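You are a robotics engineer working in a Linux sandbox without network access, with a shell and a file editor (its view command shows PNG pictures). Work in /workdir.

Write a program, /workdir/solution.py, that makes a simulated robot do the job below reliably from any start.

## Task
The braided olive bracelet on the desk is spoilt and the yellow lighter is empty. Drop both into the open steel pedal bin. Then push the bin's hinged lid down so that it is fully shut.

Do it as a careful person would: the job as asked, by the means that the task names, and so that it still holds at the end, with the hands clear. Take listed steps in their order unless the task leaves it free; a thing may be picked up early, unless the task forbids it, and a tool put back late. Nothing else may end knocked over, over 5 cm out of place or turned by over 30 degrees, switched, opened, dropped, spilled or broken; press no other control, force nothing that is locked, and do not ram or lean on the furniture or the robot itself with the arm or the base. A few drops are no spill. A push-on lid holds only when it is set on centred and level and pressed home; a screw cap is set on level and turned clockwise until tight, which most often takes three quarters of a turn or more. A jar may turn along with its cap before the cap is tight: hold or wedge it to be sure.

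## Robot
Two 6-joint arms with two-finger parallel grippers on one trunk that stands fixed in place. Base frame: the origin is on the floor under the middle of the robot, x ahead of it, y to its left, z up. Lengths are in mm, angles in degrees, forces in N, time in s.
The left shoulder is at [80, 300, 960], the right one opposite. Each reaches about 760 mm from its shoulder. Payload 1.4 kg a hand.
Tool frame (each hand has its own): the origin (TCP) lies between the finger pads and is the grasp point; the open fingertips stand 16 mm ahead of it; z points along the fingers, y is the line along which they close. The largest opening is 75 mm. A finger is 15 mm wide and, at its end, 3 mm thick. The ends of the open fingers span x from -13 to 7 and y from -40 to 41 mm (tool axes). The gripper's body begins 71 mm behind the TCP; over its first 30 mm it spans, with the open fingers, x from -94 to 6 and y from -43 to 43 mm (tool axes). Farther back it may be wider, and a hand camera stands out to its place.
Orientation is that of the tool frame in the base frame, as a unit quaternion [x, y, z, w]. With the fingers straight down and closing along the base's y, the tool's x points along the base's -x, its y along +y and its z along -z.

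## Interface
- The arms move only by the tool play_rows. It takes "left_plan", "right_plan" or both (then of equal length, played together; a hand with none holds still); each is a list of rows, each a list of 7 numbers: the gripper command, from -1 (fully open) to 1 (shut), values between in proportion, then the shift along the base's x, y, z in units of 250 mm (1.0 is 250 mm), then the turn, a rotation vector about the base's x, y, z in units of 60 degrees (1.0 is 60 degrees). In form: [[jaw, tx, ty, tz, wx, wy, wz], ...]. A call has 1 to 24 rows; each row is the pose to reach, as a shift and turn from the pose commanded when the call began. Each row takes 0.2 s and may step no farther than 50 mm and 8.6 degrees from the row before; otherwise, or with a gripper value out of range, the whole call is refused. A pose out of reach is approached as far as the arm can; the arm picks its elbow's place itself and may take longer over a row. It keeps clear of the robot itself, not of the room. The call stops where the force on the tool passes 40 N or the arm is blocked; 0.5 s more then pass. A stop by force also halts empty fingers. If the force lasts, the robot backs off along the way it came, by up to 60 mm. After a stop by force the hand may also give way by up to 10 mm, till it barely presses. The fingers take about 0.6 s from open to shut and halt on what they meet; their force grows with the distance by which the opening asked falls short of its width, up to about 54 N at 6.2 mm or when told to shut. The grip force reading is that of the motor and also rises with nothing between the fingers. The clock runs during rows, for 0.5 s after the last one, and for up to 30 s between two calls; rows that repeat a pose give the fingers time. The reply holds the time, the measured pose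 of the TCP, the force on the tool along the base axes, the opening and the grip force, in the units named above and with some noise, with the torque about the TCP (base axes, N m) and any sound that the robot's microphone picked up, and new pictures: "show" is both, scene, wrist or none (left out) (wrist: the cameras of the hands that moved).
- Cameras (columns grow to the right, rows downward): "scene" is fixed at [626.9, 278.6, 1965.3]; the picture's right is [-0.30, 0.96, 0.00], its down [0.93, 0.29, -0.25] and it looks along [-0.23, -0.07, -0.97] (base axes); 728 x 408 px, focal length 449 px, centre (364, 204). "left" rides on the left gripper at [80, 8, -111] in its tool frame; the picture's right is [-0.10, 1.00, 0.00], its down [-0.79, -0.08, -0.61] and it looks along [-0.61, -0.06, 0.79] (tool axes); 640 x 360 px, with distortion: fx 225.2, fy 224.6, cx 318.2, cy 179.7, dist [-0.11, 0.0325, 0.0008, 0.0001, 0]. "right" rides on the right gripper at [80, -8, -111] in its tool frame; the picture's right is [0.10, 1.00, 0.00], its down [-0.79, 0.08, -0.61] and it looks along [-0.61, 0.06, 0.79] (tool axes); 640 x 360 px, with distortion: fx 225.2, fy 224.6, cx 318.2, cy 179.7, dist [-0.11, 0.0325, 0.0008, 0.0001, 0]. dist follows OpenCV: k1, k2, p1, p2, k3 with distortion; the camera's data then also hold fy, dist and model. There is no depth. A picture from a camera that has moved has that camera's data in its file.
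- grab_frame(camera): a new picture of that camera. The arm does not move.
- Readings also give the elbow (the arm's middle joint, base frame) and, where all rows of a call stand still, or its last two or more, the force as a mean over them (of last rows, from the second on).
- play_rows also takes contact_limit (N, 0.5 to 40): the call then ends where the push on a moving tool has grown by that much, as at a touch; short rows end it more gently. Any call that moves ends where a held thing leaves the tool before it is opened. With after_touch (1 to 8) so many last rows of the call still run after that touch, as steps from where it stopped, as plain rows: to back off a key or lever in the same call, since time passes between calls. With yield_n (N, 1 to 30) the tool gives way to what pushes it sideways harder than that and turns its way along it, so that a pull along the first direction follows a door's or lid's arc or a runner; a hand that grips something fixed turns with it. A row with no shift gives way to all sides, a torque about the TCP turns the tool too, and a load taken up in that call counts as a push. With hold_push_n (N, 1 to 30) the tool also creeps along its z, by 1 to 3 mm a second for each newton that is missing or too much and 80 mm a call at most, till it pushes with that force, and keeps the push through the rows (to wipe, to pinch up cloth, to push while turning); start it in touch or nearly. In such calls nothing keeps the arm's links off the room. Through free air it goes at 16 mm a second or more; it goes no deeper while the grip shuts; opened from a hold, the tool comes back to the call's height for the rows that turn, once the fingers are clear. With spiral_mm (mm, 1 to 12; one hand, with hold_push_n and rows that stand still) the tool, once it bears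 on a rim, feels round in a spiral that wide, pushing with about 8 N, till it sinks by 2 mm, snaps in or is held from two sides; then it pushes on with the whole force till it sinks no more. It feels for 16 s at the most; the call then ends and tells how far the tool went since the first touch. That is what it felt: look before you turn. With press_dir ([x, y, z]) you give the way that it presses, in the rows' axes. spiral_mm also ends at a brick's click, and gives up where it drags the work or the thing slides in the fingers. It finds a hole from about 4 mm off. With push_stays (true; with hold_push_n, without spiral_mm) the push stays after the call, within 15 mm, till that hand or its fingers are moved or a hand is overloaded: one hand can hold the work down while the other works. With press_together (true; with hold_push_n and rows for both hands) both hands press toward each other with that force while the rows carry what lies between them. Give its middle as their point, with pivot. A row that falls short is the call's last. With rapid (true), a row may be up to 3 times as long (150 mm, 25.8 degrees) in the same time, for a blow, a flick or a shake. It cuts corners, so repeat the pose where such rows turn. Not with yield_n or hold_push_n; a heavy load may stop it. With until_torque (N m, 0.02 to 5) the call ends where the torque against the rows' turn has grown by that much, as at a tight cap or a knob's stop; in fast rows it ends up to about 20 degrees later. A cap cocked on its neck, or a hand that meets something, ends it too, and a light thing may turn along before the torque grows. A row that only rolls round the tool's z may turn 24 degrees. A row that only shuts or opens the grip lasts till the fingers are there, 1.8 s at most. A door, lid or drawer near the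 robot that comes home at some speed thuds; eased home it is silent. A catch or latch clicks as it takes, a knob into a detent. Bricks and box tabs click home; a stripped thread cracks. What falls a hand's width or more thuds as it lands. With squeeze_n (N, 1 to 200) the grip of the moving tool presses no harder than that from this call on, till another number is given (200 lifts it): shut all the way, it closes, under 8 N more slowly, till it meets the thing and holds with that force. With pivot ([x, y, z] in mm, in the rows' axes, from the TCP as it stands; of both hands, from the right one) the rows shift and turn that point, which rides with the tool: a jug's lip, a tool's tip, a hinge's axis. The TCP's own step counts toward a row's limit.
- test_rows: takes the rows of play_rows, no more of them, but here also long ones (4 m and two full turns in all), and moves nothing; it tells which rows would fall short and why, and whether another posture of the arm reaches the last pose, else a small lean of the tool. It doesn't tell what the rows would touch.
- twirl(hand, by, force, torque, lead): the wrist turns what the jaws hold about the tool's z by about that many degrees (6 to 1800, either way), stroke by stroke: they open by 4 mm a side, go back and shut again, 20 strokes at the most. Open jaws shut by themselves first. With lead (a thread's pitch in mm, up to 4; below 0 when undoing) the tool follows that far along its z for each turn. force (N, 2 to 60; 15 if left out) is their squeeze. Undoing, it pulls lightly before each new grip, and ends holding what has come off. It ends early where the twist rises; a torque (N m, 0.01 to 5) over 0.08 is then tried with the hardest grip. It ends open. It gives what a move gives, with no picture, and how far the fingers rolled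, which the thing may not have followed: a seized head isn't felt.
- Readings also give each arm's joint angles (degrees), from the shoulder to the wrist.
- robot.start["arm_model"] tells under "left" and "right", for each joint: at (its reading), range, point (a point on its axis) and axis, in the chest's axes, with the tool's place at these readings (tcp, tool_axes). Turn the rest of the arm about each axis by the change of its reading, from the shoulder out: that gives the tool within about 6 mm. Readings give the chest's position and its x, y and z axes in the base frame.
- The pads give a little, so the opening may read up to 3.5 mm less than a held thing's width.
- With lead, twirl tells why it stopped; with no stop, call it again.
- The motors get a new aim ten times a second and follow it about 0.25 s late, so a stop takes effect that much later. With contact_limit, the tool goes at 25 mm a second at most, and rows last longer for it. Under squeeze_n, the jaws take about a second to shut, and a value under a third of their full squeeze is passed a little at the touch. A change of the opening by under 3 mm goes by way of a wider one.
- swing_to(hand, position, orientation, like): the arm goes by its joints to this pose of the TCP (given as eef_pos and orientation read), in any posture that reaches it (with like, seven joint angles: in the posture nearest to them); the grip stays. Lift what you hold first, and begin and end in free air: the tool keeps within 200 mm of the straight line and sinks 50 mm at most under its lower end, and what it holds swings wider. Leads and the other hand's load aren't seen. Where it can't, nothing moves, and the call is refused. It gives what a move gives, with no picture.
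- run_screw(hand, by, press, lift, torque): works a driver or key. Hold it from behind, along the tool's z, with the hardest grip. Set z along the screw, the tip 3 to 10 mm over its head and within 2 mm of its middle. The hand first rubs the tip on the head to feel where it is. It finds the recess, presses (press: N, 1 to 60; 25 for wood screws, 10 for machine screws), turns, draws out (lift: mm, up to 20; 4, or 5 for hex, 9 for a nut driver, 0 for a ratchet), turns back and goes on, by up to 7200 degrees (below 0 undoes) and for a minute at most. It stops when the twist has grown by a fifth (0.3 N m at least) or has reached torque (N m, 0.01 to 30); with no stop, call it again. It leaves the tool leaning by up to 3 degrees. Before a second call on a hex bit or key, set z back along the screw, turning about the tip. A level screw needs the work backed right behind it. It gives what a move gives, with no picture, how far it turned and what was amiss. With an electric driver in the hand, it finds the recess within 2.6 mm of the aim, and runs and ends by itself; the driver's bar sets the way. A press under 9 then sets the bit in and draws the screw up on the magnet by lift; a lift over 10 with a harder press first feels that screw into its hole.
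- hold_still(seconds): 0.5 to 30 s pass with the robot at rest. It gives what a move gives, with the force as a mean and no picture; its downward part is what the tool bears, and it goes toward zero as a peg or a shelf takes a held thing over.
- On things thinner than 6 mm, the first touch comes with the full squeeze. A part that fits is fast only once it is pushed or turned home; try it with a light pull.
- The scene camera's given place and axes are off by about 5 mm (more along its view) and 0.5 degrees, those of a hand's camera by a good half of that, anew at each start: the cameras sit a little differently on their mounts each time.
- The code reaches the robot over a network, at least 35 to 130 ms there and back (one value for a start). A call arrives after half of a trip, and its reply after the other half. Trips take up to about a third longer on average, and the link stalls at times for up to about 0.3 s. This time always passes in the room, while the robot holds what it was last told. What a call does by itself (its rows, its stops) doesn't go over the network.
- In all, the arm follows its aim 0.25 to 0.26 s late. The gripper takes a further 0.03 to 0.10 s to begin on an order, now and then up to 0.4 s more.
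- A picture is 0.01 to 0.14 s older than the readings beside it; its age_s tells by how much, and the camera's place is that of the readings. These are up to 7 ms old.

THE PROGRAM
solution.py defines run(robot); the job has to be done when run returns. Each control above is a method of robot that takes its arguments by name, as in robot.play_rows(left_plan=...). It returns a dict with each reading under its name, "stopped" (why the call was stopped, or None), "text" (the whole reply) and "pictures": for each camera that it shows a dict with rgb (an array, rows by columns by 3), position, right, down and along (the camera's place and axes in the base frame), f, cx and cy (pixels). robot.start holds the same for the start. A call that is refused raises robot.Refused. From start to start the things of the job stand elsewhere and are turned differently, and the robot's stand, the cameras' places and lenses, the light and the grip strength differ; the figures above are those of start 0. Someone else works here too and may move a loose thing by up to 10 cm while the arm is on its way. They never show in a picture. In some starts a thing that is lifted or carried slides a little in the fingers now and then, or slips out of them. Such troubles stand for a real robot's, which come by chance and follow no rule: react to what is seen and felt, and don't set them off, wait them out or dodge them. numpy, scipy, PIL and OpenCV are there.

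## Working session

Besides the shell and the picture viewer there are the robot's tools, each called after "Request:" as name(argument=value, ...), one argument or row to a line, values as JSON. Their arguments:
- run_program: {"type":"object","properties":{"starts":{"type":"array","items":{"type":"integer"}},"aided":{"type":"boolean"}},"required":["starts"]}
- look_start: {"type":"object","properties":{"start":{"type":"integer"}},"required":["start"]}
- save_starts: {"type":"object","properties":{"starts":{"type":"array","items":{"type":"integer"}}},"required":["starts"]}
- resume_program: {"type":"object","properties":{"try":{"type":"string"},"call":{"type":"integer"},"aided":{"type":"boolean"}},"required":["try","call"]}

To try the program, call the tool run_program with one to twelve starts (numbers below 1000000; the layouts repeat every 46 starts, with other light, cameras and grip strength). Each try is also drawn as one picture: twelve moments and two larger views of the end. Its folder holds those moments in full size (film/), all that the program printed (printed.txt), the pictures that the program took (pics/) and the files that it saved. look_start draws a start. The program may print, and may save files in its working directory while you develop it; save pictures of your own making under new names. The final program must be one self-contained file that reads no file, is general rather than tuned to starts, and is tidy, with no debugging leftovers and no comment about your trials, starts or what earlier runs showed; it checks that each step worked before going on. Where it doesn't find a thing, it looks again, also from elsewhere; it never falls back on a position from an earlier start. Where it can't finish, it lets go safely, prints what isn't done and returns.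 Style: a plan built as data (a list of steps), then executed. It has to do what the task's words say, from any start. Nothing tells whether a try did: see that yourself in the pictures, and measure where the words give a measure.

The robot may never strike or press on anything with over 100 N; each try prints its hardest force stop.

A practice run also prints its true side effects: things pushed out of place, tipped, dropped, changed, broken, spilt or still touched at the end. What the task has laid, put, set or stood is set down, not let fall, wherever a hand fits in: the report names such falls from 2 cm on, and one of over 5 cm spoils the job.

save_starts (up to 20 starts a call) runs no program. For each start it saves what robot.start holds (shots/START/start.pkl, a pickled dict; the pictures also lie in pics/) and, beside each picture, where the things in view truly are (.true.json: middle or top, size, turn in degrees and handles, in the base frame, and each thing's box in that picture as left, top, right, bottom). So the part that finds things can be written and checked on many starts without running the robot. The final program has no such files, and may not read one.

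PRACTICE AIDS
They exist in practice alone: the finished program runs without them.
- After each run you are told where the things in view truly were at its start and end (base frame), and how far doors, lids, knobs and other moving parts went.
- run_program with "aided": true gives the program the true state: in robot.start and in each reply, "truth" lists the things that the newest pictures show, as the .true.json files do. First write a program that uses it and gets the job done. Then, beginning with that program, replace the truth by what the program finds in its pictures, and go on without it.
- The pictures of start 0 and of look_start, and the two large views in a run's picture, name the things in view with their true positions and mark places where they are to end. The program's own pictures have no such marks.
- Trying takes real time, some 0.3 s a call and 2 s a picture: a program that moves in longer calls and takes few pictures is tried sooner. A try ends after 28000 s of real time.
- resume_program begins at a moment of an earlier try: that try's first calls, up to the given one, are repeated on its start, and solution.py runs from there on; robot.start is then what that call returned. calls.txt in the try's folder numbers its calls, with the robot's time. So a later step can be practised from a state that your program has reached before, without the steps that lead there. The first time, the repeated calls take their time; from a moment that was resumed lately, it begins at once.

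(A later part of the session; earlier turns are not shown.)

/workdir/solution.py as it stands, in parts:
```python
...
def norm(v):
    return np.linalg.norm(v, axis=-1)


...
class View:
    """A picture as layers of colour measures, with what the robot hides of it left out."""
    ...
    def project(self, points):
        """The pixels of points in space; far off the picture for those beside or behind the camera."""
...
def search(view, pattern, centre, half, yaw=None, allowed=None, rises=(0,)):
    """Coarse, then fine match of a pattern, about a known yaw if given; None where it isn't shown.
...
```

```bash
cd /workdir; sed -n 1000,1400p solution.py
```

```text
        """Whether a hand's camera, brought over the bin, finds the thing on its bottom."""
        offers = {}
        for hand in HANDS:
            places, frames, cost = self.poses_over_bin(hand, CAMERA, (0, 30, 60, 90), (130, 170, 210))
            offers[hand] = places, frames, cost + 40 * (1 - self.world.bottom_in_sight(places, frames))
        view = self.look_from(offers)
        return view is not None and self.shows_in_bin(view, thing)

    # -- resting

    def rest(self, hand):
        """Fold the arm up near its shoulder, clear of the bin."""
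        if hand in self.resting:
            return
        arm, floor = self.body.arms[hand], self.world.travel_floor()
        swing, radius, height = grid(np.arange(0, 76, 15), (230, 270), (960, 990))
        azimuth = swing * np.sign(arm.base[1])
        places = at_height(arm.base, 0) + radius[:, None] * heading(azimuth) + height[:, None] * UP
        frames = tool_frame(azimuth, 10 + 0 * azimuth)
        cost = (swing / 40) ** 2
        if self.world.bin is not None:
            cost += (np.maximum(340 - norm(places[:, :2] - self.world.bin[:2]), 0) / 30) ** 2
        best, _ = self.body.cheapest(hand, [(places, frames)], cost, lambda _, q: self.body.room(hand, q, floor))
        if best is not None:
            for _ in range(2):
                if not self.body.travel(hand, arm.inverse(places[best], frames[best])):
                    self.resting.add(hand)
                    return
        raise Trouble(f"the {hand} arm cannot get out of the way")

    def take_turn(self, hand):
        """One hand works at a time; the other waits out of its way."""
        self.rest(HANDS[1 - HANDS.index(hand)])
        self.resting.discard(hand)

    # -- picking up

    def choose_grasp(self, thing, sighting, view, hovering=None):
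        """The most upright pinch across the thing that is in reach and clear of its neighbours."""
        points, azimuths = thing.grips_at(sighting)
        index, skew, flip, lean, cant = grid(range(len(points)), thing.skews, (0, 180),
                                             (*range(-24, 25, 6), *range(30, 49, 3)), thing.cants)
        index = index.astype(int)
        frames = tool_frame(azimuths[index] + skew + flip, lean, cant)
        slant = np.radians(np.abs(skew))
        gaps = np.minimum(thing.width / np.cos(slant) + 20 * np.tan(slant) + 32, FULL_GAP)
        down = points[index] - frames @ PADS
        down[:, 2] = DESK_Z - TIP * frames[:, 2, 2] + gaps / 2 * np.abs(frames[:, 2, 1])
        margin = thing.height + 20 + 20 * norm(frames[:, :2, 2])[:, None]
        near = down + margin * UP
        hover = near + (self.world.travel_floor() + 50 - DESK_Z - margin) * frames[:, :, 2] / frames[:, 2:, 2]
        cost = (thing.grips[index, 3] + (skew / 25) ** 2 + (cant / thing.easy_cant) ** 2
                + (lean / 30) ** 2 + (np.maximum(lean - 42, 0) / 3) ** 2)
        for side in (-1, 1):
            beside = points + side * (thing.width / 2 + 22) * heading(azimuths + 90)
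            cost += 8 * view.clutter(beside, 13)[index]
        for earlier in self.missed:
            cost += 2 * (norm(down - earlier.down) < 30) * (norm(turn_between(earlier.frame, frames)) < 12)
        stages = [(down, frames), (near, frames), ((near + hover) / 2, frames), (hover, frames)]
        options = []
        for hand in [hovering] if hovering else HANDS:
            place, frame = self.body.pose(hand)
            turn = norm(turn_between(frame, frames))
            change = ramp(turn, 0, 60) + ramp(norm(hover - place), 0, 80) if hovering else (turn / 120) ** 2
            best, total = self.body.cheapest(hand, stages, cost + change, lambda _, q, hand=hand: self.body.room(
                hand, q, DESK_Z - 25, gap=gaps.mean(), touching=True))
            if best is not None:
                options.append((total + 4 * (hand != self.nearest_hand(sighting.place)), hand, best))
        if not options:
            raise NotThere(f"no hand can take hold of the {thing.name} where it was seen")
        _, hand, k = min(options)
        return Grasp(hand, index[k], frames[k], gaps[k], skew[k], down[k], near[k], hover[k])

    def hover(self, grasp):
        """Bring the hand high over the grasp."""
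        if not self.holding:
            self.body.opening[grasp.hand] = grasp.gap
        if self.body.travel(grasp.hand, self.body.arms[grasp.hand].inverse(grasp.hover, grasp.frame)):
            raise Trouble("the arm met something on its way")

    def come_over(self, thing, sighting, view):
        """Come over the thing and look again until the hand stands right for what it sees."""
        grasp = self.choose_grasp(thing, sighting, view)
        hand = grasp.hand
        self.take_turn(hand)
        self.hover(grasp)
        for _ in range(3):
            view = self.body.view(hand)
            sighting = self.search_desk(view, thing.on_desk, sighting.place, 150, RISES)
            if sighting is None:
                raise NotThere(f"the {thing.name} is not where it was seen")
            grasp = self.choose_grasp(thing, sighting, view, hand)
            place, frame = self.body.pose(hand)
            if norm(grasp.hover - place) < 35 and norm(turn_between(frame, grasp.frame)) < 20:
                break
            self.hover(grasp)
        return grasp, sighting

    def misfit(self, thing, grasp, sighting):
        """The level shift from the pads to the thing's grip, and how much of it lies across the gap."""
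        place, frame = self.body.pose(grasp.hand)
        points, azimuths = thing.grips_at(sighting)
        shifts = (points - place - frame @ PADS) * [1, 1, 0]
        k = np.where(thing.grips[:, 3] <= thing.grips[grasp.grip, 3], norm(shifts), np.inf).argmin()
        skew = wrap(bearing(frame[:, 1]) - 90 - azimuths[k], 180)
        if norm(shifts[k]) > 45 or abs(skew) > abs(grasp.skew) + 25:
            raise Trouble(f"the {thing.name} is not where the hand was aiming")
        return shifts[k], abs(shifts[k] @ frame[:, 1])

    def close_in(self, thing, grasp, sighting):
        """Bring the open fingers down on both sides of the thing, checking by sight on the way."""
        body, hand = self.body, grasp.hand
        arm, near = body.arms[hand], grasp.near
        body.opening[hand] = grasp.gap
        for _ in range(4):
            if body.settle(hand, near, grasp.frame, 6):
                raise Trouble("the hand met something on its way down")
            sighting = search(body.view(hand), thing.on_desk, sighting.place, 60, sighting.yaw, rises=RISES)
            if sighting is None:
                raise Trouble(f"the {thing.name} is no longer under the hand")
            shift, across = self.misfit(thing, grasp, sighting)
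            down = arm.within_reach(at_height(body.pose(hand)[0] + shift, grasp.down[2]), grasp.frame)
            near = at_height(down, near[2])
            joints = arm.inverse(np.array([near, down]), np.array([grasp.frame] * 2))
            if body.room(hand, joints, DESK_Z - 25, touching=True).min() < 0:
                raise Trouble(f"the hand has no room round the {thing.name}")
            if across < 7 and norm(shift) < 14:
                break
        body.touch_down(hand, down, grasp.frame)
        shift, across = self.misfit(thing, grasp, sighting)
        if across > 14 or norm(shift) > 24:
            raise Trouble(f"the {thing.name} is not between the fingers")
        return sighting, shift

    def withdraw(self, grasp):
        """Straight up off the desk, then back along the fingers."""
        body, hand = self.body, grasp.hand
        place = body.pose(hand)[0]
        if place[2] < grasp.near[2] - 5:
            body.move(hand, at_height(place, grasp.near[2] + 8), step=10)
        body.move(hand, grasp.hover, grasp.frame)

    def holds(self, thing, hand):
        return EMPTY_GAP < self.body.gap(hand) < 1.6 * thing.width + 12

    def pick_up(self, thing, sighting, view):
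        """Pinch the thing and lift it; the hand comes off the desk whether it has got it or not."""
        body = self.body
        grasp, sighting = self.come_over(thing, sighting, view)
        hand = grasp.hand
        self.missed.append(grasp)
        try:
            sighting, shift = self.close_in(thing, grasp, sighting)
            body.set_fingers(hand, 0)
            if not self.holds(thing, hand):
                body.set_fingers(hand, grasp.gap)
                raise Trouble(f"the fingers have missed the {thing.name}")
            place, frame = body.pose(hand)
            outline = thing.placed(thing.outline, sighting) - shift
            body.load[hand] = np.column_stack([(outline - place) @ frame, np.full(len(outline), 16.0)])
            self.holding, self.missed = grasp, []
        finally:
            self.withdraw(grasp)

    # -- dropping

    def choose_drop(self, hand):
        """Joint angles that hold the load low over the bin, so that it falls clear of the fingers."""
        middle = self.body.load[hand][:, :3].mean(0)
        places, frames, cost = self.poses_over_bin(hand, middle, (0, 15, 30, 45), (45, 75, 105, 135))
        hanging = np.maximum(-frames[:, 2, :2] @ middle[:2] - 20, 0)
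        cost += (hanging / 6) ** 2 + (frames[:, 2, 1] / 0.6) ** 4 + 1 - self.world.bottom_in_sight(places, frames)
        best, _ = self.body.cheapest(hand, [(places, frames)], cost,
                                     lambda _, q: self.body.room(hand, q, RIM_Z - 15, gap=FULL_GAP))
        if best is None:
            raise Trouble("the hand cannot get over the bin")
        return self.body.arms[hand].inverse(places[best], frames[best])

    def load_place(self, hand):
        place, frame = self.body.pose(hand)
        return place + frame @ self.body.load[hand][:, :3].mean(0)

    def off_bin(self, point):
        return norm((point - self.world.bin)[:2])

    def let_go(self, gap):
        hand, self.holding = self.holding.hand, None
        self.body.load[hand] = None
        self.body.set_fingers(hand, gap)

    def put_back(self):
        """Lay what is held down where it was taken."""
        body, grasp = self.body, self.holding
        if grasp is None:
            return
        if body.gap(grasp.hand) < EMPTY_GAP:
            self.let_go(grasp.gap)
            return
        self.hover(grasp)
        body.move(grasp.hand, grasp.near, grasp.frame)
        body.touch_down(grasp.hand, grasp.down, grasp.frame)
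        self.let_go(grasp.gap)
        self.withdraw(grasp)

    def carry_to_bin(self):
        """Carry the load over the bin and let it fall. Gives the place where it left the hand."""
        body, hand = self.body, self.holding.hand
        for _ in range(4):
            self.survey()
            where = self.load_place(hand)
            if body.gap(hand) < EMPTY_GAP or self.off_bin(where) < OVER_MOUTH:
                self.let_go(FULL_GAP)
                return where
            body.travel(hand, self.choose_drop(hand), step=30)
        raise Trouble("the hand doesn't get over the bin")

    def see_fallen(self, thing, hand):
        """Make sure that the thing has left the hand: it is heard or seen to land, or the fingers shut on nothing."""
        body = self.body
        if body.heard_thud() or self.shows_in_bin(body.view(hand), thing):
            return True
        for _ in range(3):
            body.shake(hand)
            body.set_fingers(hand, 0)
            empty = body.gap(hand) < EMPTY_GAP
            body.set_fingers(hand, FULL_GAP)
            if empty:
                return True
        return False

    def drop(self, thing):
        """Drop the held thing into the bin and note whether it has gone in. Gives where it left the hand."""
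        hand = self.holding.hand
        self.dropped.discard(thing.name)
        place = self.carry_to_bin()
        if self.off_bin(place) < OVER_MOUTH:
            if not self.see_fallen(thing, hand):
                raise Trouble(f"the {thing.name} is caught in the fingers")
            self.dropped.add(thing.name)
        else:
            print(f"The {thing.name} has slipped out of the fingers.")
            if self.off_bin(place) < AT_BIN and self.look_in_bin(thing):
                self.dropped.add(thing.name)
        return place

    # -- shutting the lid

    def choose_push(self, arc):
        """The hand, and its poses from off the lid's outside on along the arc of openings."""
        world = self.world
        openings, off_lid = [arc[0], *arc], [50] + [0] * len(arc)
        radius, aside, turn, lean_from, lean_to = grid((110, 140, 170, 200), range(-70, 71, 35), range(-60, 61, 20),
                                                       range(5, 81, 15), range(0, 71, 10))
        off_middle = np.hypot(radius - BIN_R, aside)
        options = []
        for hand in HANDS:
            azimuth = bearing(world.bin - self.body.arms[hand].base) + turn
            stages, facing = [], []
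            for opening, off in zip(openings, off_lid):
                hinge, across, outward = lid_frame(world.bin, world.hinge_azimuth, opening)
                tips = (hinge + radius[:, None] * across + aside[:, None] * np.cross(across, outward)
                        + (lid_top(off_middle) + off)[:, None] * outward)
                frames = tool_frame(azimuth, lean_to + (lean_from - lean_to) * ramp(opening, arc[-1], arc[0]))
                stages.append((tips - TIP * frames[:, :, 2], frames))
                facing.append(-frames[:, :, 2] @ outward)
            cost = (3 * (1 - np.min(facing, axis=0)) + (off_middle / 80) ** 12 + (aside / 70) ** 2
                    + ((radius - 190) / 60) ** 2 + ((lean_from - lean_to) / 60) ** 2 + (turn / 80) ** 2)
            best, total = self.body.cheapest(hand, stages, cost, lambda k, q, hand=hand: self.body.room(
                hand, q, RIM_Z - 15, gap=0, lid_openings=[openings[k]], touching=True))
            if best is not None:
                options.append((total, hand, np.array([p[best] for p, _ in stages]),
                                np.array([f[best] for _, f in stages])))
        if not options:
            raise Trouble("no hand can get at the lid's outside")
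        return min(options, key=lambda option: option[0])[1:]

    def push_along(self, hand, places, frames):
        """Take the shut fingers to the first of these poses and slowly through the others; False at a stop."""
        body, arm = self.body, self.body.arms[hand]
        joints = arm.inverse(places, frames)
        self.take_turn(hand)
        body.set_fingers(hand, 0)
        return not (body.travel(hand, joints[0]) or body.follow(hand, *arm.forward(through(joints, 20))[:2], step=12))

    def lid_stands_open(self):
        """With the hands out of the way, whether the scene picture shows the bin's mouth."""
        self.clear_hands()
        stands_open = self.note_bin(self.body.view("scene"), self.world.bin, 120)
        self.world.lid_openings = (LID_OPEN,) if stands_open else PRESSING
        return stands_open

    # -- the steps of the plan

    def find_bin(self):
        """Find the bin's mouth and hinge, with the arms out of the view if need be, and the desk's extent."""
        for hand, camera in ((None, "scene"), ("left", "scene"), ("right", "scene"), (None, "left"), (None, "right")):
            if hand:
                self.rest(hand)
            if self.note_bin(self.body.view(camera), WORK_MIDDLE, WORK_HALF):
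                break
        else:
            raise Trouble("the open bin is not to be seen")
        for hand in HANDS:
            centres, _ = self.body.balls(hand)
            if norm(centres[:, :2] - self.world.bin[:2]).min() < BIN_R:
                self.rest(hand)
        scene = self.body.view("scene")
        self.note_bin(scene, self.world.bin, 40)
        self.world.desk = Desk(scene)

    def throw_away(self, thing):
        """Find the thing, pick it up and drop it into the bin, until it is no longer on the desk."""
        left_at, self.refuted = None, []
        for _ in range(10):
            in_bin = thing.name in self.dropped
            spots = [] if in_bin else self.desk_spots(self.world.bin if left_at is None else left_at)
            sighting, view = self.look_for(thing.on_desk, spots)
            if sighting:
                try:
                    self.find_spool(sighting.place)
                    self.pick_up(thing, sighting, view)
                    left_at, self.refuted = self.drop(thing), []
                except Trouble as trouble:
                    print(f"Trying again: {trouble}.")
                    self.put_back()
                    if isinstance(trouble, NotThere):
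                        self.refuted.append(sighting.place)
            elif in_bin:
                return
            elif left_at is not None and self.off_bin(left_at) < AT_BIN:
                print(f"Unsure: the {thing.name} fell at the bin and is seen neither in it nor on the desk.")
                self.dropped.add(thing.name)
                return
            elif self.refuted:
                self.refuted = []
            else:
                raise Trouble(f"the {thing.name} is not to be seen on the desk")
        raise Trouble(f"the {thing.name} could not be brought to the bin")

    def check_desk(self, *things):
        """With the hands out of the way, see that nothing has fallen back onto the desk."""
        for thing in things:
            self.clear_hands()
            self.throw_away(thing)

    def tip_lid(self):
        """Push the open lid over from behind."""
        for _ in range(3):
            if self.push_along(*self.choose_push(TIPPING)):
                self.world.lid_openings = PRESSING
            if not self.lid_stands_open():
                return
        raise Trouble("the lid still stands open")

    def press_lid(self):
        """Follow the lid down from above, until the fingers feel it lie on the rim."""
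        for _ in range(3):
            hand, places, frames = self.choose_push(PRESSING)
            self.push_along(hand, places[:-1], frames[:-1])
            felt_shut = self.body.touch_down(hand, places[-1], frames[-1]) < 22
            self.body.move(hand, places[1], frames[1])
            if self.lid_stands_open():
                self.tip_lid()
            elif felt_shut:
                return
        raise Trouble("the lid does not lie fully shut")

    def clear_hands(self):
        """Put down what is held and fold both arms away."""
        self.put_back()
        for hand in HANDS:
            self.rest(hand)


PLAN = [
    ("find the open bin", Job.find_bin, ()),
    ("drop the olive bracelet into the bin", Job.throw_away, (THE_BRACELET,)),
    ("drop the yellow lighter into the bin", Job.throw_away, (THE_LIGHTER,)),
    ("see that neither is left on the desk", Job.check_desk, (THE_BRACELET, THE_LIGHTER)),
    ("push the bin's lid over", Job.tip_lid, ()),
    ("press the lid fully shut", Job.press_lid, ()),
    ("take the hands clear", Job.clear_hands, ()),
]


def run(robot):
    job = Job(robot)
    for number, (name, step, arguments) in enumerate(PLAN):
        try:
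            step(job, *arguments)
        except (Trouble, robot.Refused) as trouble:
            print(f"Stopped: {trouble}.")
            print("Not done: " + "; ".join(later[0] for later in PLAN[number:]) + ".")
            with suppress(Trouble, robot.Refused):
                job.clear_hands()
            return
        print(f"Done: {name}.")
```

```bash
cd /workdir; cat runs/019_start340563/calls.txt | cut -c1-160 | head -90; ls runs/019_start340563/film; cat runs/019_start340563/pics/025_scene.json; ls dev
```

```text
1 0.1 s grab_frame
2 2.2 s play_rows
3 2.4 s grab_frame
4 2.7 s grab_frame
5 7.0 s play_rows
6 11.7 s play_rows
7 11.8 s grab_frame
8 15.4 s play_rows
9 15.6 s grab_frame
10 17.5 s play_rows
11 18.8 s play_rows
12 20.1 s play_rows
13 21.3 s play_rows
14 22.6 s play_rows
15 24.1 s play_rows
16 25.9 s play_rows
17 27.4 s play_rows
18 27.5 s grab_frame
19 34.8 s play_rows
20 35.6 s play_rows
21 35.8 s grab_frame
22 37.4 s play_rows
23 37.6 s grab_frame
24 38.5 s grab_frame
25 44.6 s play_rows
26 44.7 s grab_frame
27 48.2 s play_rows
28 48.4 s grab_frame
29 50.0 s play_rows
30 50.2 s grab_frame
31 53.6 s play_rows
32 53.8 s grab_frame
33 53.9 s grab_frame
34 58.7 s play_rows
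35 58.9 s grab_frame
36 62.2 s play_rows
37 62.4 s grab_frame
38 64.0 s play_rows
39 65.2 s play_rows
40 66.5 s play_rows
41 67.8 s play_rows
42 69.5 s play_rows
43 71.0 s play_rows
44 71.1 s grab_frame
45 75.2 s play_rows
46 75.4 s grab_frame
47 77.0 s play_rows
48 77.1 s grab_frame
49 82.8 s play_rows
50 83.0 s grab_frame
51 84.2 s grab_frame
52 87.1 s play_rows
53 91.5 s play_rows
54 95.6 s play_rows
55 99.9 s play_rows
56 100.0 s grab_frame
57 102.0 s play_rows
58 107.7 s play_rows
59 110.5 s play_rows
60 111.8 s play_rows
61 113.1 s play_rows
62 114.3 s play_rows
63 115.8 s play_rows
64 121.8 s play_rows
65 122.6 s play_rows
66 122.8 s grab_frame
00_0s.png
01_3s.png
02_23s.png
03_35s.png
04_39s.png
05_50s.png
06_68s.png
07_77s.png
08_84s.png
09_100s.png
10_114s.png
11_123s.png
{"position": [385.5, 639.5, 1953.3], "right": [-0.9989, 0.0479, 0.0], "down": [0.0435, 0.9065, -0.42], "along": [-0.0201, -0.4196, -0.9075], "f": 364.9, "cx": 364.0, "cy": 204.0, "age_s": 0.092}br.py
build.sh
cam.py
common.py
d1.py
e1.py
e2.py
e3.py
e30.py
e31.py
ed.py
kin.py
mot.py
o1.py
o2.py
o3.py
o4.py
off.py
parts
parts_v1
parts_v2
parts_v3
parts_v4
show.py
sl.py
summ.py
t21.py
t22.py
v1.py
v2.py
v2.txt
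v2a.txt
v2b.txt
v2s.sh
v3.py
v4.py
v5.py
v6.py
vt.py
```

```bash
cd /workdir; cat > dev/inbin.py <<'EOF'
import sys, glob, json, os
import numpy as np, cv2
sys.path.insert(0, '/workdir')
import solution as S
def load(p):
    d = json.load(open(p[:-4]+'.json'))
    pic = {k:(np.array(v) if isinstance(v,list) else v) for k,v in d.items()}
    pic['rgb'] = cv2.imread(p)[..., ::-1].copy()
    return pic
tiles=[]; finals=[]
for run in sorted(glob.glob('/workdir/runs/'+sys.argv[1])):
    scenes = sorted(glob.glob(run+'/pics/*_scene.png'))
    best=None
    cands=[]
    for p in scenes:
        v = S.View(load(p), [])
        if best is None:
            s = S.search(v, S.OPEN_BIN, S.WORK_MIDDLE, S.WORK_HALF)
        else:
            s = S.search(v, S.OPEN_BIN, best.place, 120)
        if s and s.score>0.8:
            best = s; cands.append((p,v,s))
    p,v,s = cands[-1]
    px = v.project(s.place[None])[0]
    r = int(v.picture['f']*150/np.linalg.norm(v.picture['position']-s.place))+6
    img = cv2.copyMakeBorder(v.picture['rgb'],100,100,100,100,cv2.BORDER_CONSTANT)
    x,y = (px+100).round().astype(int)
    crop = img[y-r:y+r,x-r:x+r]
    crop = (255*np.clip(crop/150,0,1)**0.6).astype(np.uint8)
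    crop = cv2.resize(crop,(380,380),interpolation=cv2.INTER_CUBIC)
    cv2.putText(crop, os.path.basename(run)[4:]+' '+os.path.basename(p)[:3],(4,18),0,0.6,(255,0,0),2)
    tiles.append(crop)
    f = cv2.imread(scenes[-1])[..., ::-1].copy()
    f = cv2.resize(f,(640,359))
    cv2.putText(f, os.path.basename(run)[4:],(4,18),0,0.6,(255,0,0),2)
    finals.append(f)
while len(tiles)%4: tiles.append(np.zeros_like(tiles[0]))
cv2.imwrite('/workdir/view/inbin.png', np.vstack([np.hstack(tiles[i:i+4]) for i in range(0,len(tiles),4)])[..., ::-1])
while len(finals)%3: finals.append(np.zeros_like(finals[0]))
cv2.imwrite('/workdir/view/finals.png', np.vstack([np.hstack(finals[i:i+3]) for i in range(0,len(finals),3)])[..., ::-1])
EOF
python3 dev/inbin.py '019_*'; rm -rf __pycache__
```

```text
(no output)
```

View /workdir/view/inbin.png

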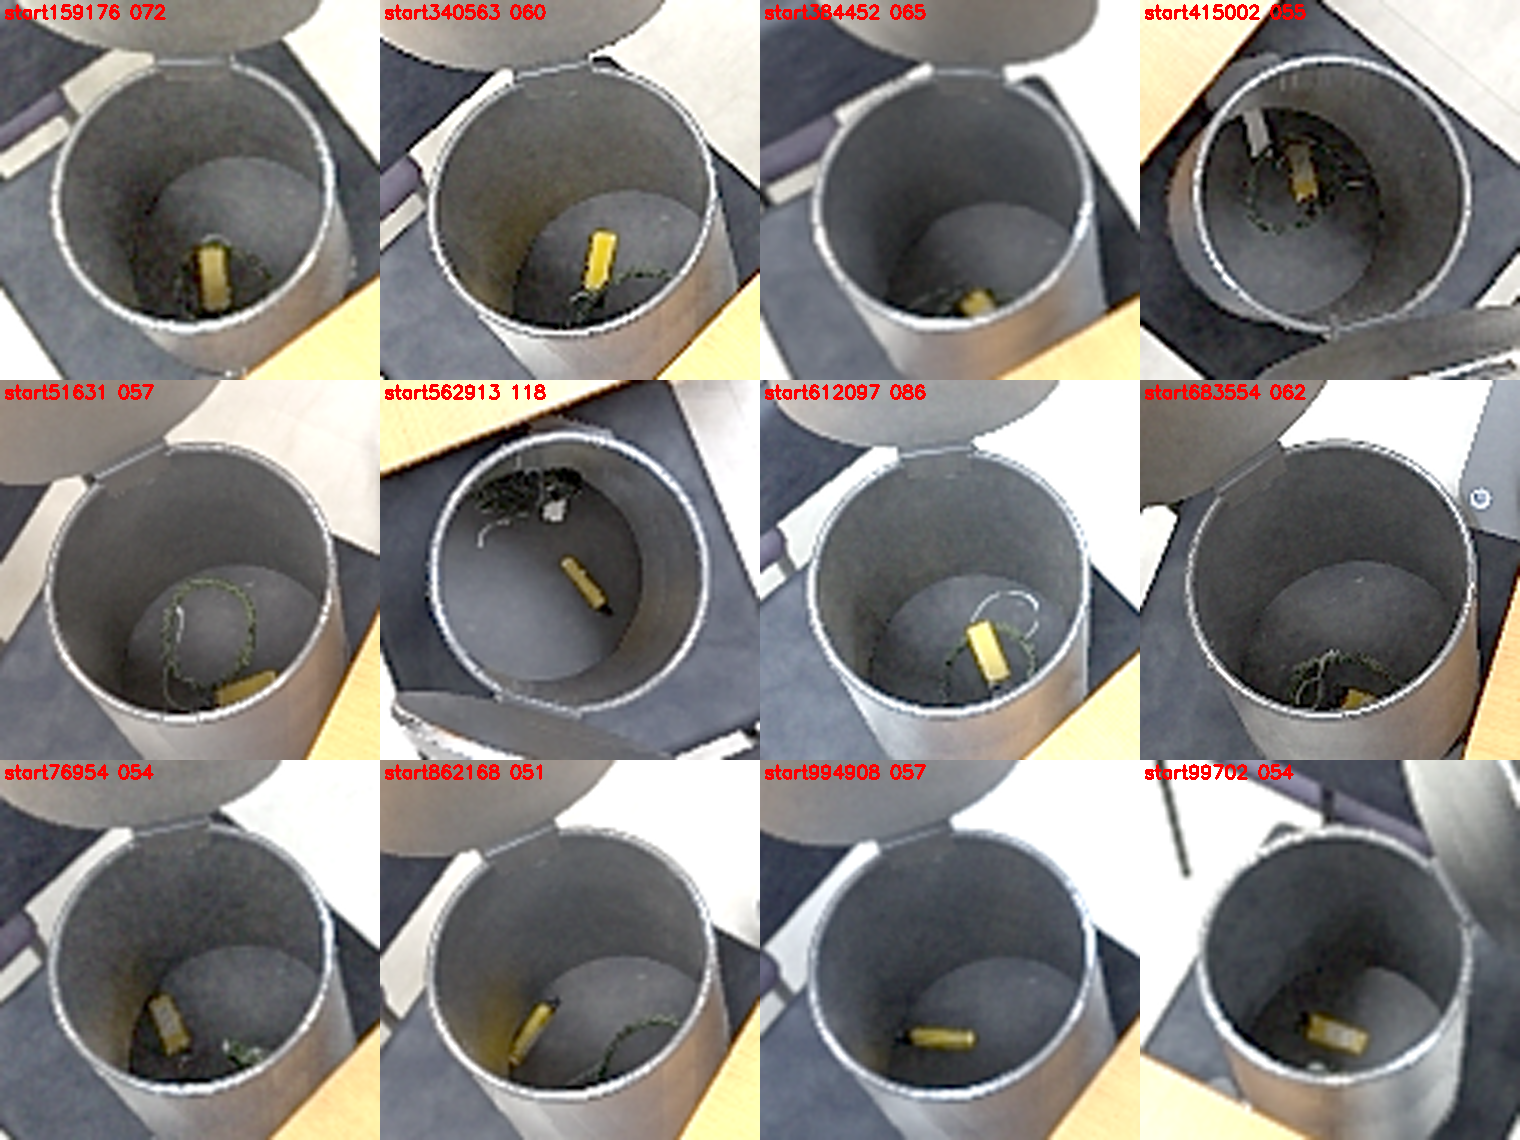

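View /workdir/view/finals.png

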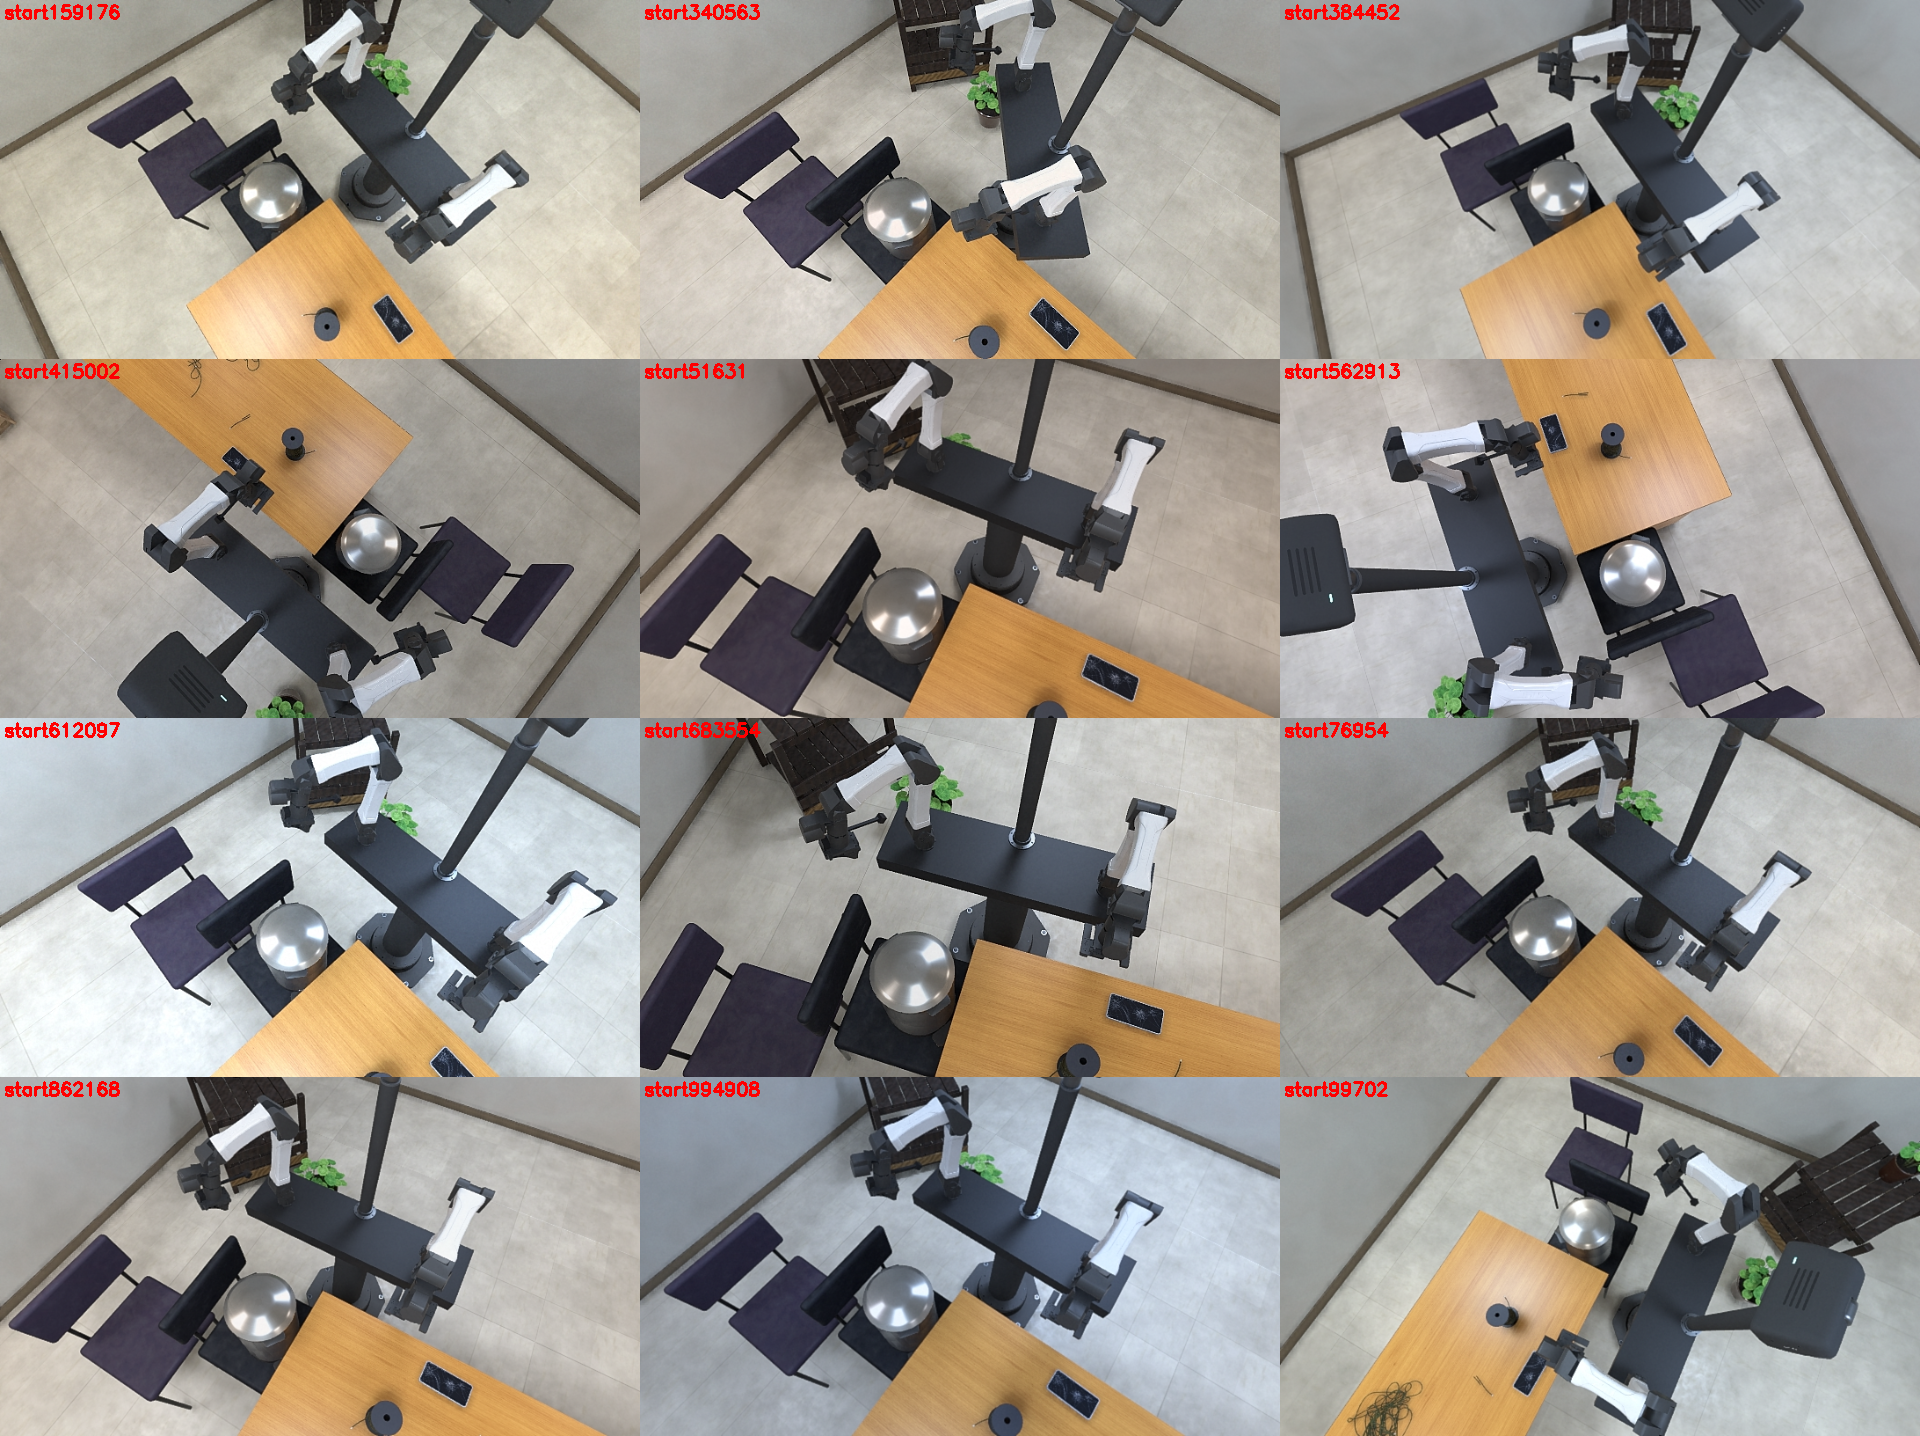

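```bash
cd /workdir; for s in 994908 99702; do echo == $s; ls runs/019_start$s/pics/*.png | xargs -n1 basename | tr '\n' ' '; echo; ls runs/019_start$s/film | tr '\n' ' '; echo; cat runs/019_start$s/calls.txt | head -30 | tr '\n' ';'; echo; done
python3 - <<'EOF'
import cv2, glob, os, numpy as np
for s in ('994908','99702'):
    ps = sorted(glob.glob(f'/workdir/runs/019_start{s}/pics/*.png'))
    ps = [p for p in ps if 15<int(os.path.basename(p)[:3])<56]
    tiles=[]
    for p in ps:
        im = cv2.resize(cv2.imread(p),(480,270))
        im = (255*(im/255)**0.7).astype(np.uint8)
        cv2.putText(im, os.path.basename(p),(4,18),0,0.6,(0,0,255),2)
        tiles.append(im)
    while len(tiles)%4: tiles.append(0*tiles[0])
    cv2.imwrite(f'/workdir/view/s{s}.png', np.vstack([np.hstack(tiles[i:i+4]) for i in range(0,len(tiles),4)]))
EOF
```

```text
== 994908
000_left.png 000_right.png 000_scene.png 001_scene.png 002_scene.png 003_scene.png 007_left.png 009_left.png 020_scene.png 024_scene.png 026_left.png 031_scene.png 032_scene.png 035_left.png 037_left.png 047_scene.png 051_scene.png 053_scene.png 056_scene.png 057_scene.png 065_scene.png 076_scene.png 
00_0s.png 01_1s.png 02_14s.png 03_32s.png 04_41s.png 05_50s.png 06_64s.png 07_71s.png 08_79s.png 09_93s.png 10_105s.png 11_114s.png 
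1 0.1 s grab_frame;2 0.6 s grab_frame;3 0.9 s grab_frame;4 5.0 s play_rows;5 8.3 s play_rows;6 8.4 s grab_frame;7 12.0 s play_rows;8 12.1 s grab_frame;9 14.1 s play_rows;10 15.3 s play_rows;11 16.6 s play_rows;12 17.9 s play_rows;13 19.1 s play_rows;14 20.6 s play_rows;15 22.4 s play_rows;16 23.9 s play_rows;17 24.0 s grab_frame;18 32.5 s play_rows;19 33.5 s play_rows;20 33.6 s grab_frame;21 35.2 s play_rows;22 35.3 s grab_frame;23 37.1 s play_rows;24 38.6 s play_rows;25 40.4 s play_rows;26 40.6 s grab_frame;27 41.7 s grab_frame;28 50.1 s play_rows;29 50.3 s grab_frame;30 53.5 s play_rows;
== 99702
000_left.png 000_right.png 000_scene.png 001_scene.png 002_scene.png 003_scene.png 007_left.png 009_left.png 020_scene.png 024_scene.png 026_left.png 027_scene.png 028_scene.png 031_left.png 034_left.png 044_scene.png 048_scene.png 050_scene.png 053_scene.png 054_scene.png 062_scene.png 073_scene.png 
00_0s.png 01_1s.png 02_14s.png 03_32s.png 04_35s.png 05_51s.png 06_59s.png 07_68s.png 08_73s.png 09_87s.png 10_99s.png 11_107s.png 
1 0.1 s grab_frame;2 0.6 s grab_frame;3 0.8 s grab_frame;4 5.0 s play_rows;5 8.6 s play_rows;6 8.6 s grab_frame;7 12.1 s play_rows;8 12.1 s grab_frame;9 14.1 s play_rows;10 15.2 s play_rows;11 16.4 s play_rows;12 17.6 s play_rows;13 18.7 s play_rows;14 19.9 s play_rows;15 21.7 s play_rows;16 23.1 s play_rows;17 23.2 s grab_frame;18 32.3 s play_rows;19 33.0 s play_rows;20 33.1 s grab_frame;21 35.0 s play_rows;22 35.0 s grab_frame;23 35.3 s grab_frame;24 36.1 s grab_frame;25 45.2 s play_rows;26 45.2 s grab_frame;27 48.1 s play_rows;28 49.0 s play_rows;29 49.1 s grab_frame;30 50.5 s play_rows;
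```

View /workdir/view/s994908.png

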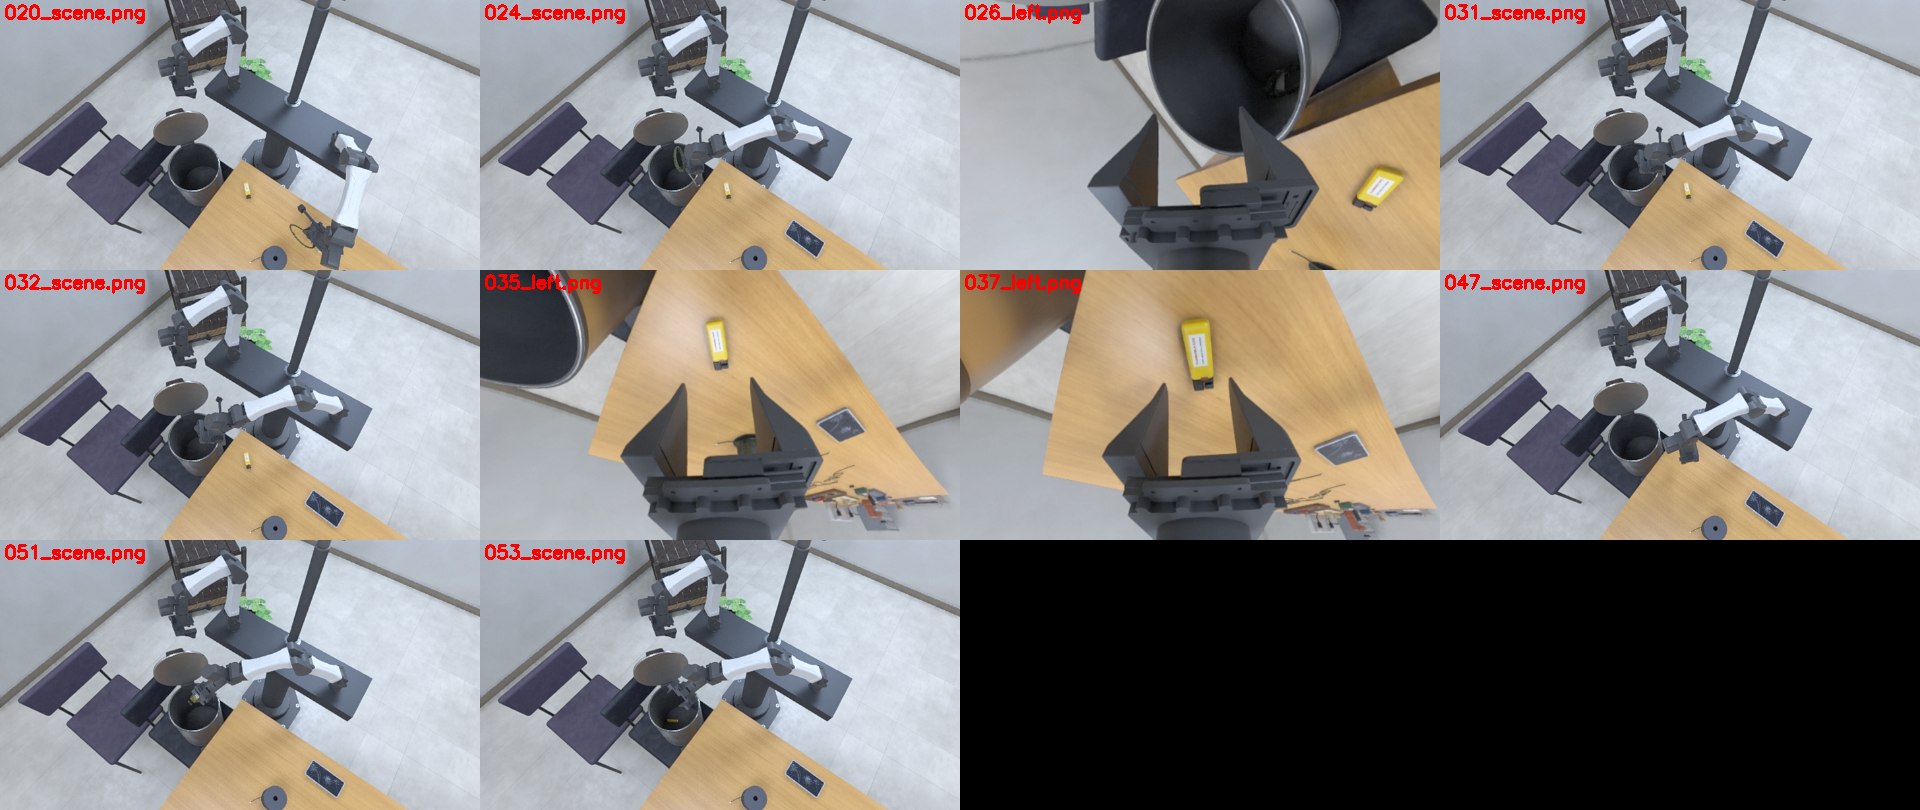

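View /workdir/view/s99702.png

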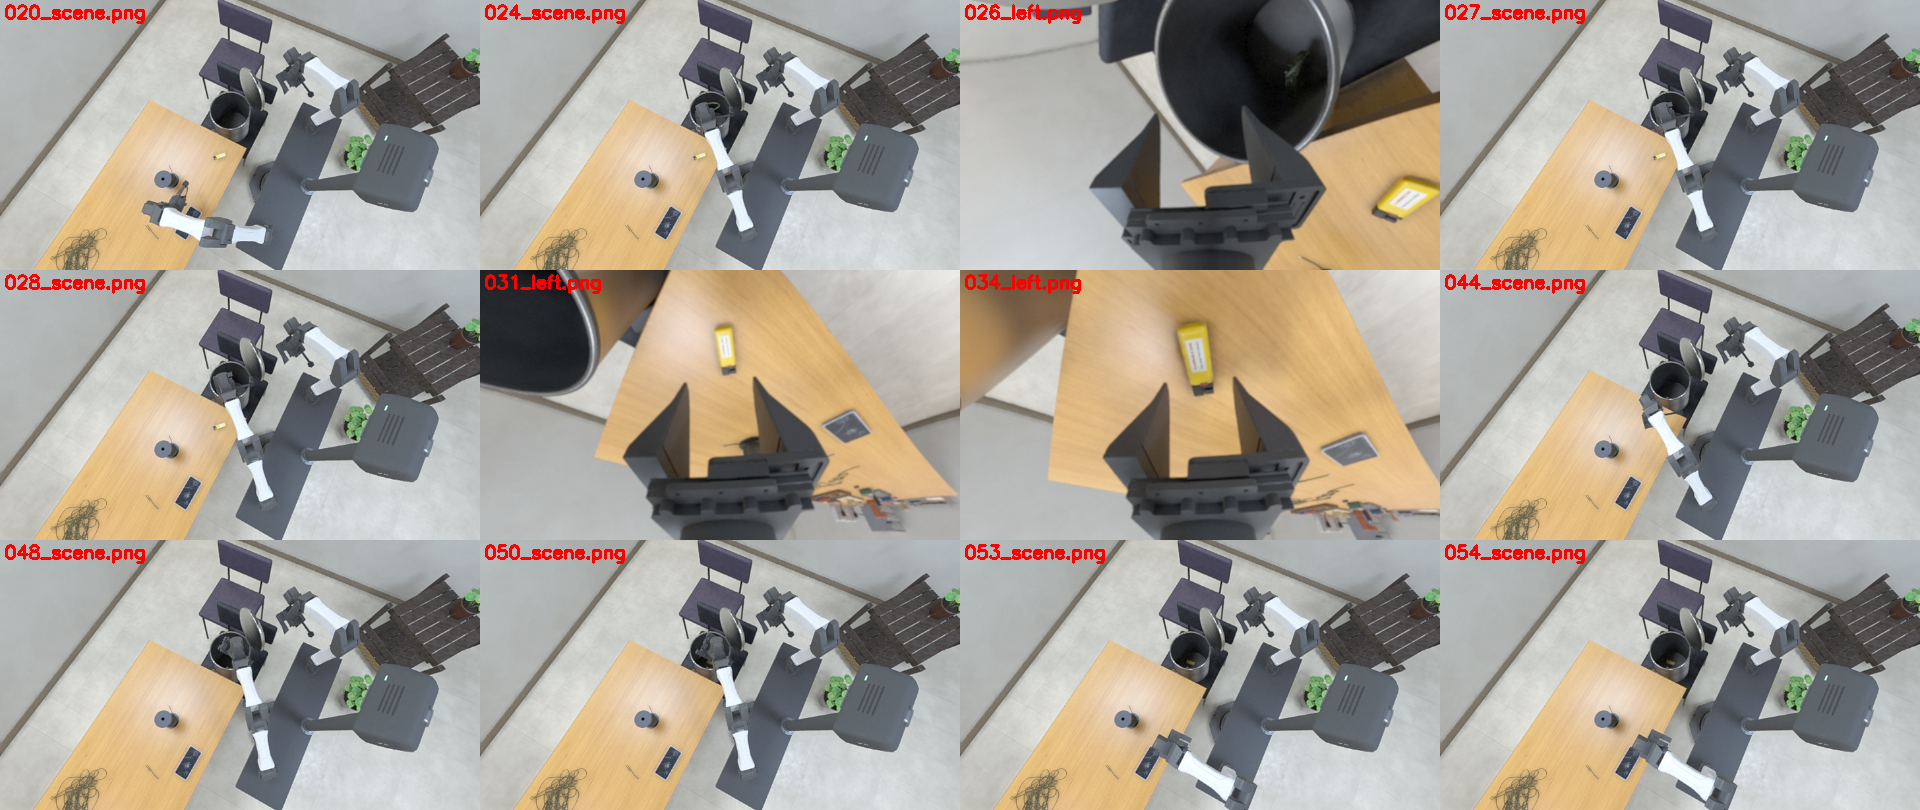

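```bash
cd /workdir; python3 - <<'EOF'
import cv2, numpy as np
t=[]
for s in ('994908','99702'):
    im = cv2.imread(f'/workdir/runs/019_start{s}/pics/026_left.png')[0:200,330:530]
    im = (255*np.clip(im/70,0,1)**0.8).astype(np.uint8)
    t.append(cv2.resize(im,(700,700),interpolation=cv2.INTER_CUBIC))
cv2.imwrite('/workdir/view/two.png', np.hstack(t))
EOF
cat runs/019_start562913/printed.txt; ls runs/019_start562913/pics/*.png | xargs -n1 basename | tr '\n' ' '
```

```text
Done: find the open bin.
Done: drop the olive bracelet into the bin.
Trying again: the fingers have missed the yellow lighter.
The yellow lighter has slipped out of the fingers.
The yellow lighter has slipped out of the fingers.
Done: drop the yellow lighter into the bin.
Done: see that neither is left on the desk.
Done: push the bin's lid over.
Done: press the lid fully shut.
Done: take the hands clear.
000_left.png 000_right.png 000_scene.png 001_scene.png 002_scene.png 003_scene.png 007_left.png 009_left.png 022_scene.png 026_scene.png 028_left.png 033_scene.png 034_scene.png 037_left.png 039_left.png 051_scene.png 053_left.png 054_scene.png 056_left.png 059_left.png 069_scene.png 071_scene.png 073_left.png 074_scene.png 078_left.png 080_left.png 090_scene.png 092_scene.png 094_left.png 097_left.png 100_left.png 110_scene.png 113_scene.png 115_scene.png 117_scene.png 118_scene.png 125_scene.png 134_scene.png 
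```

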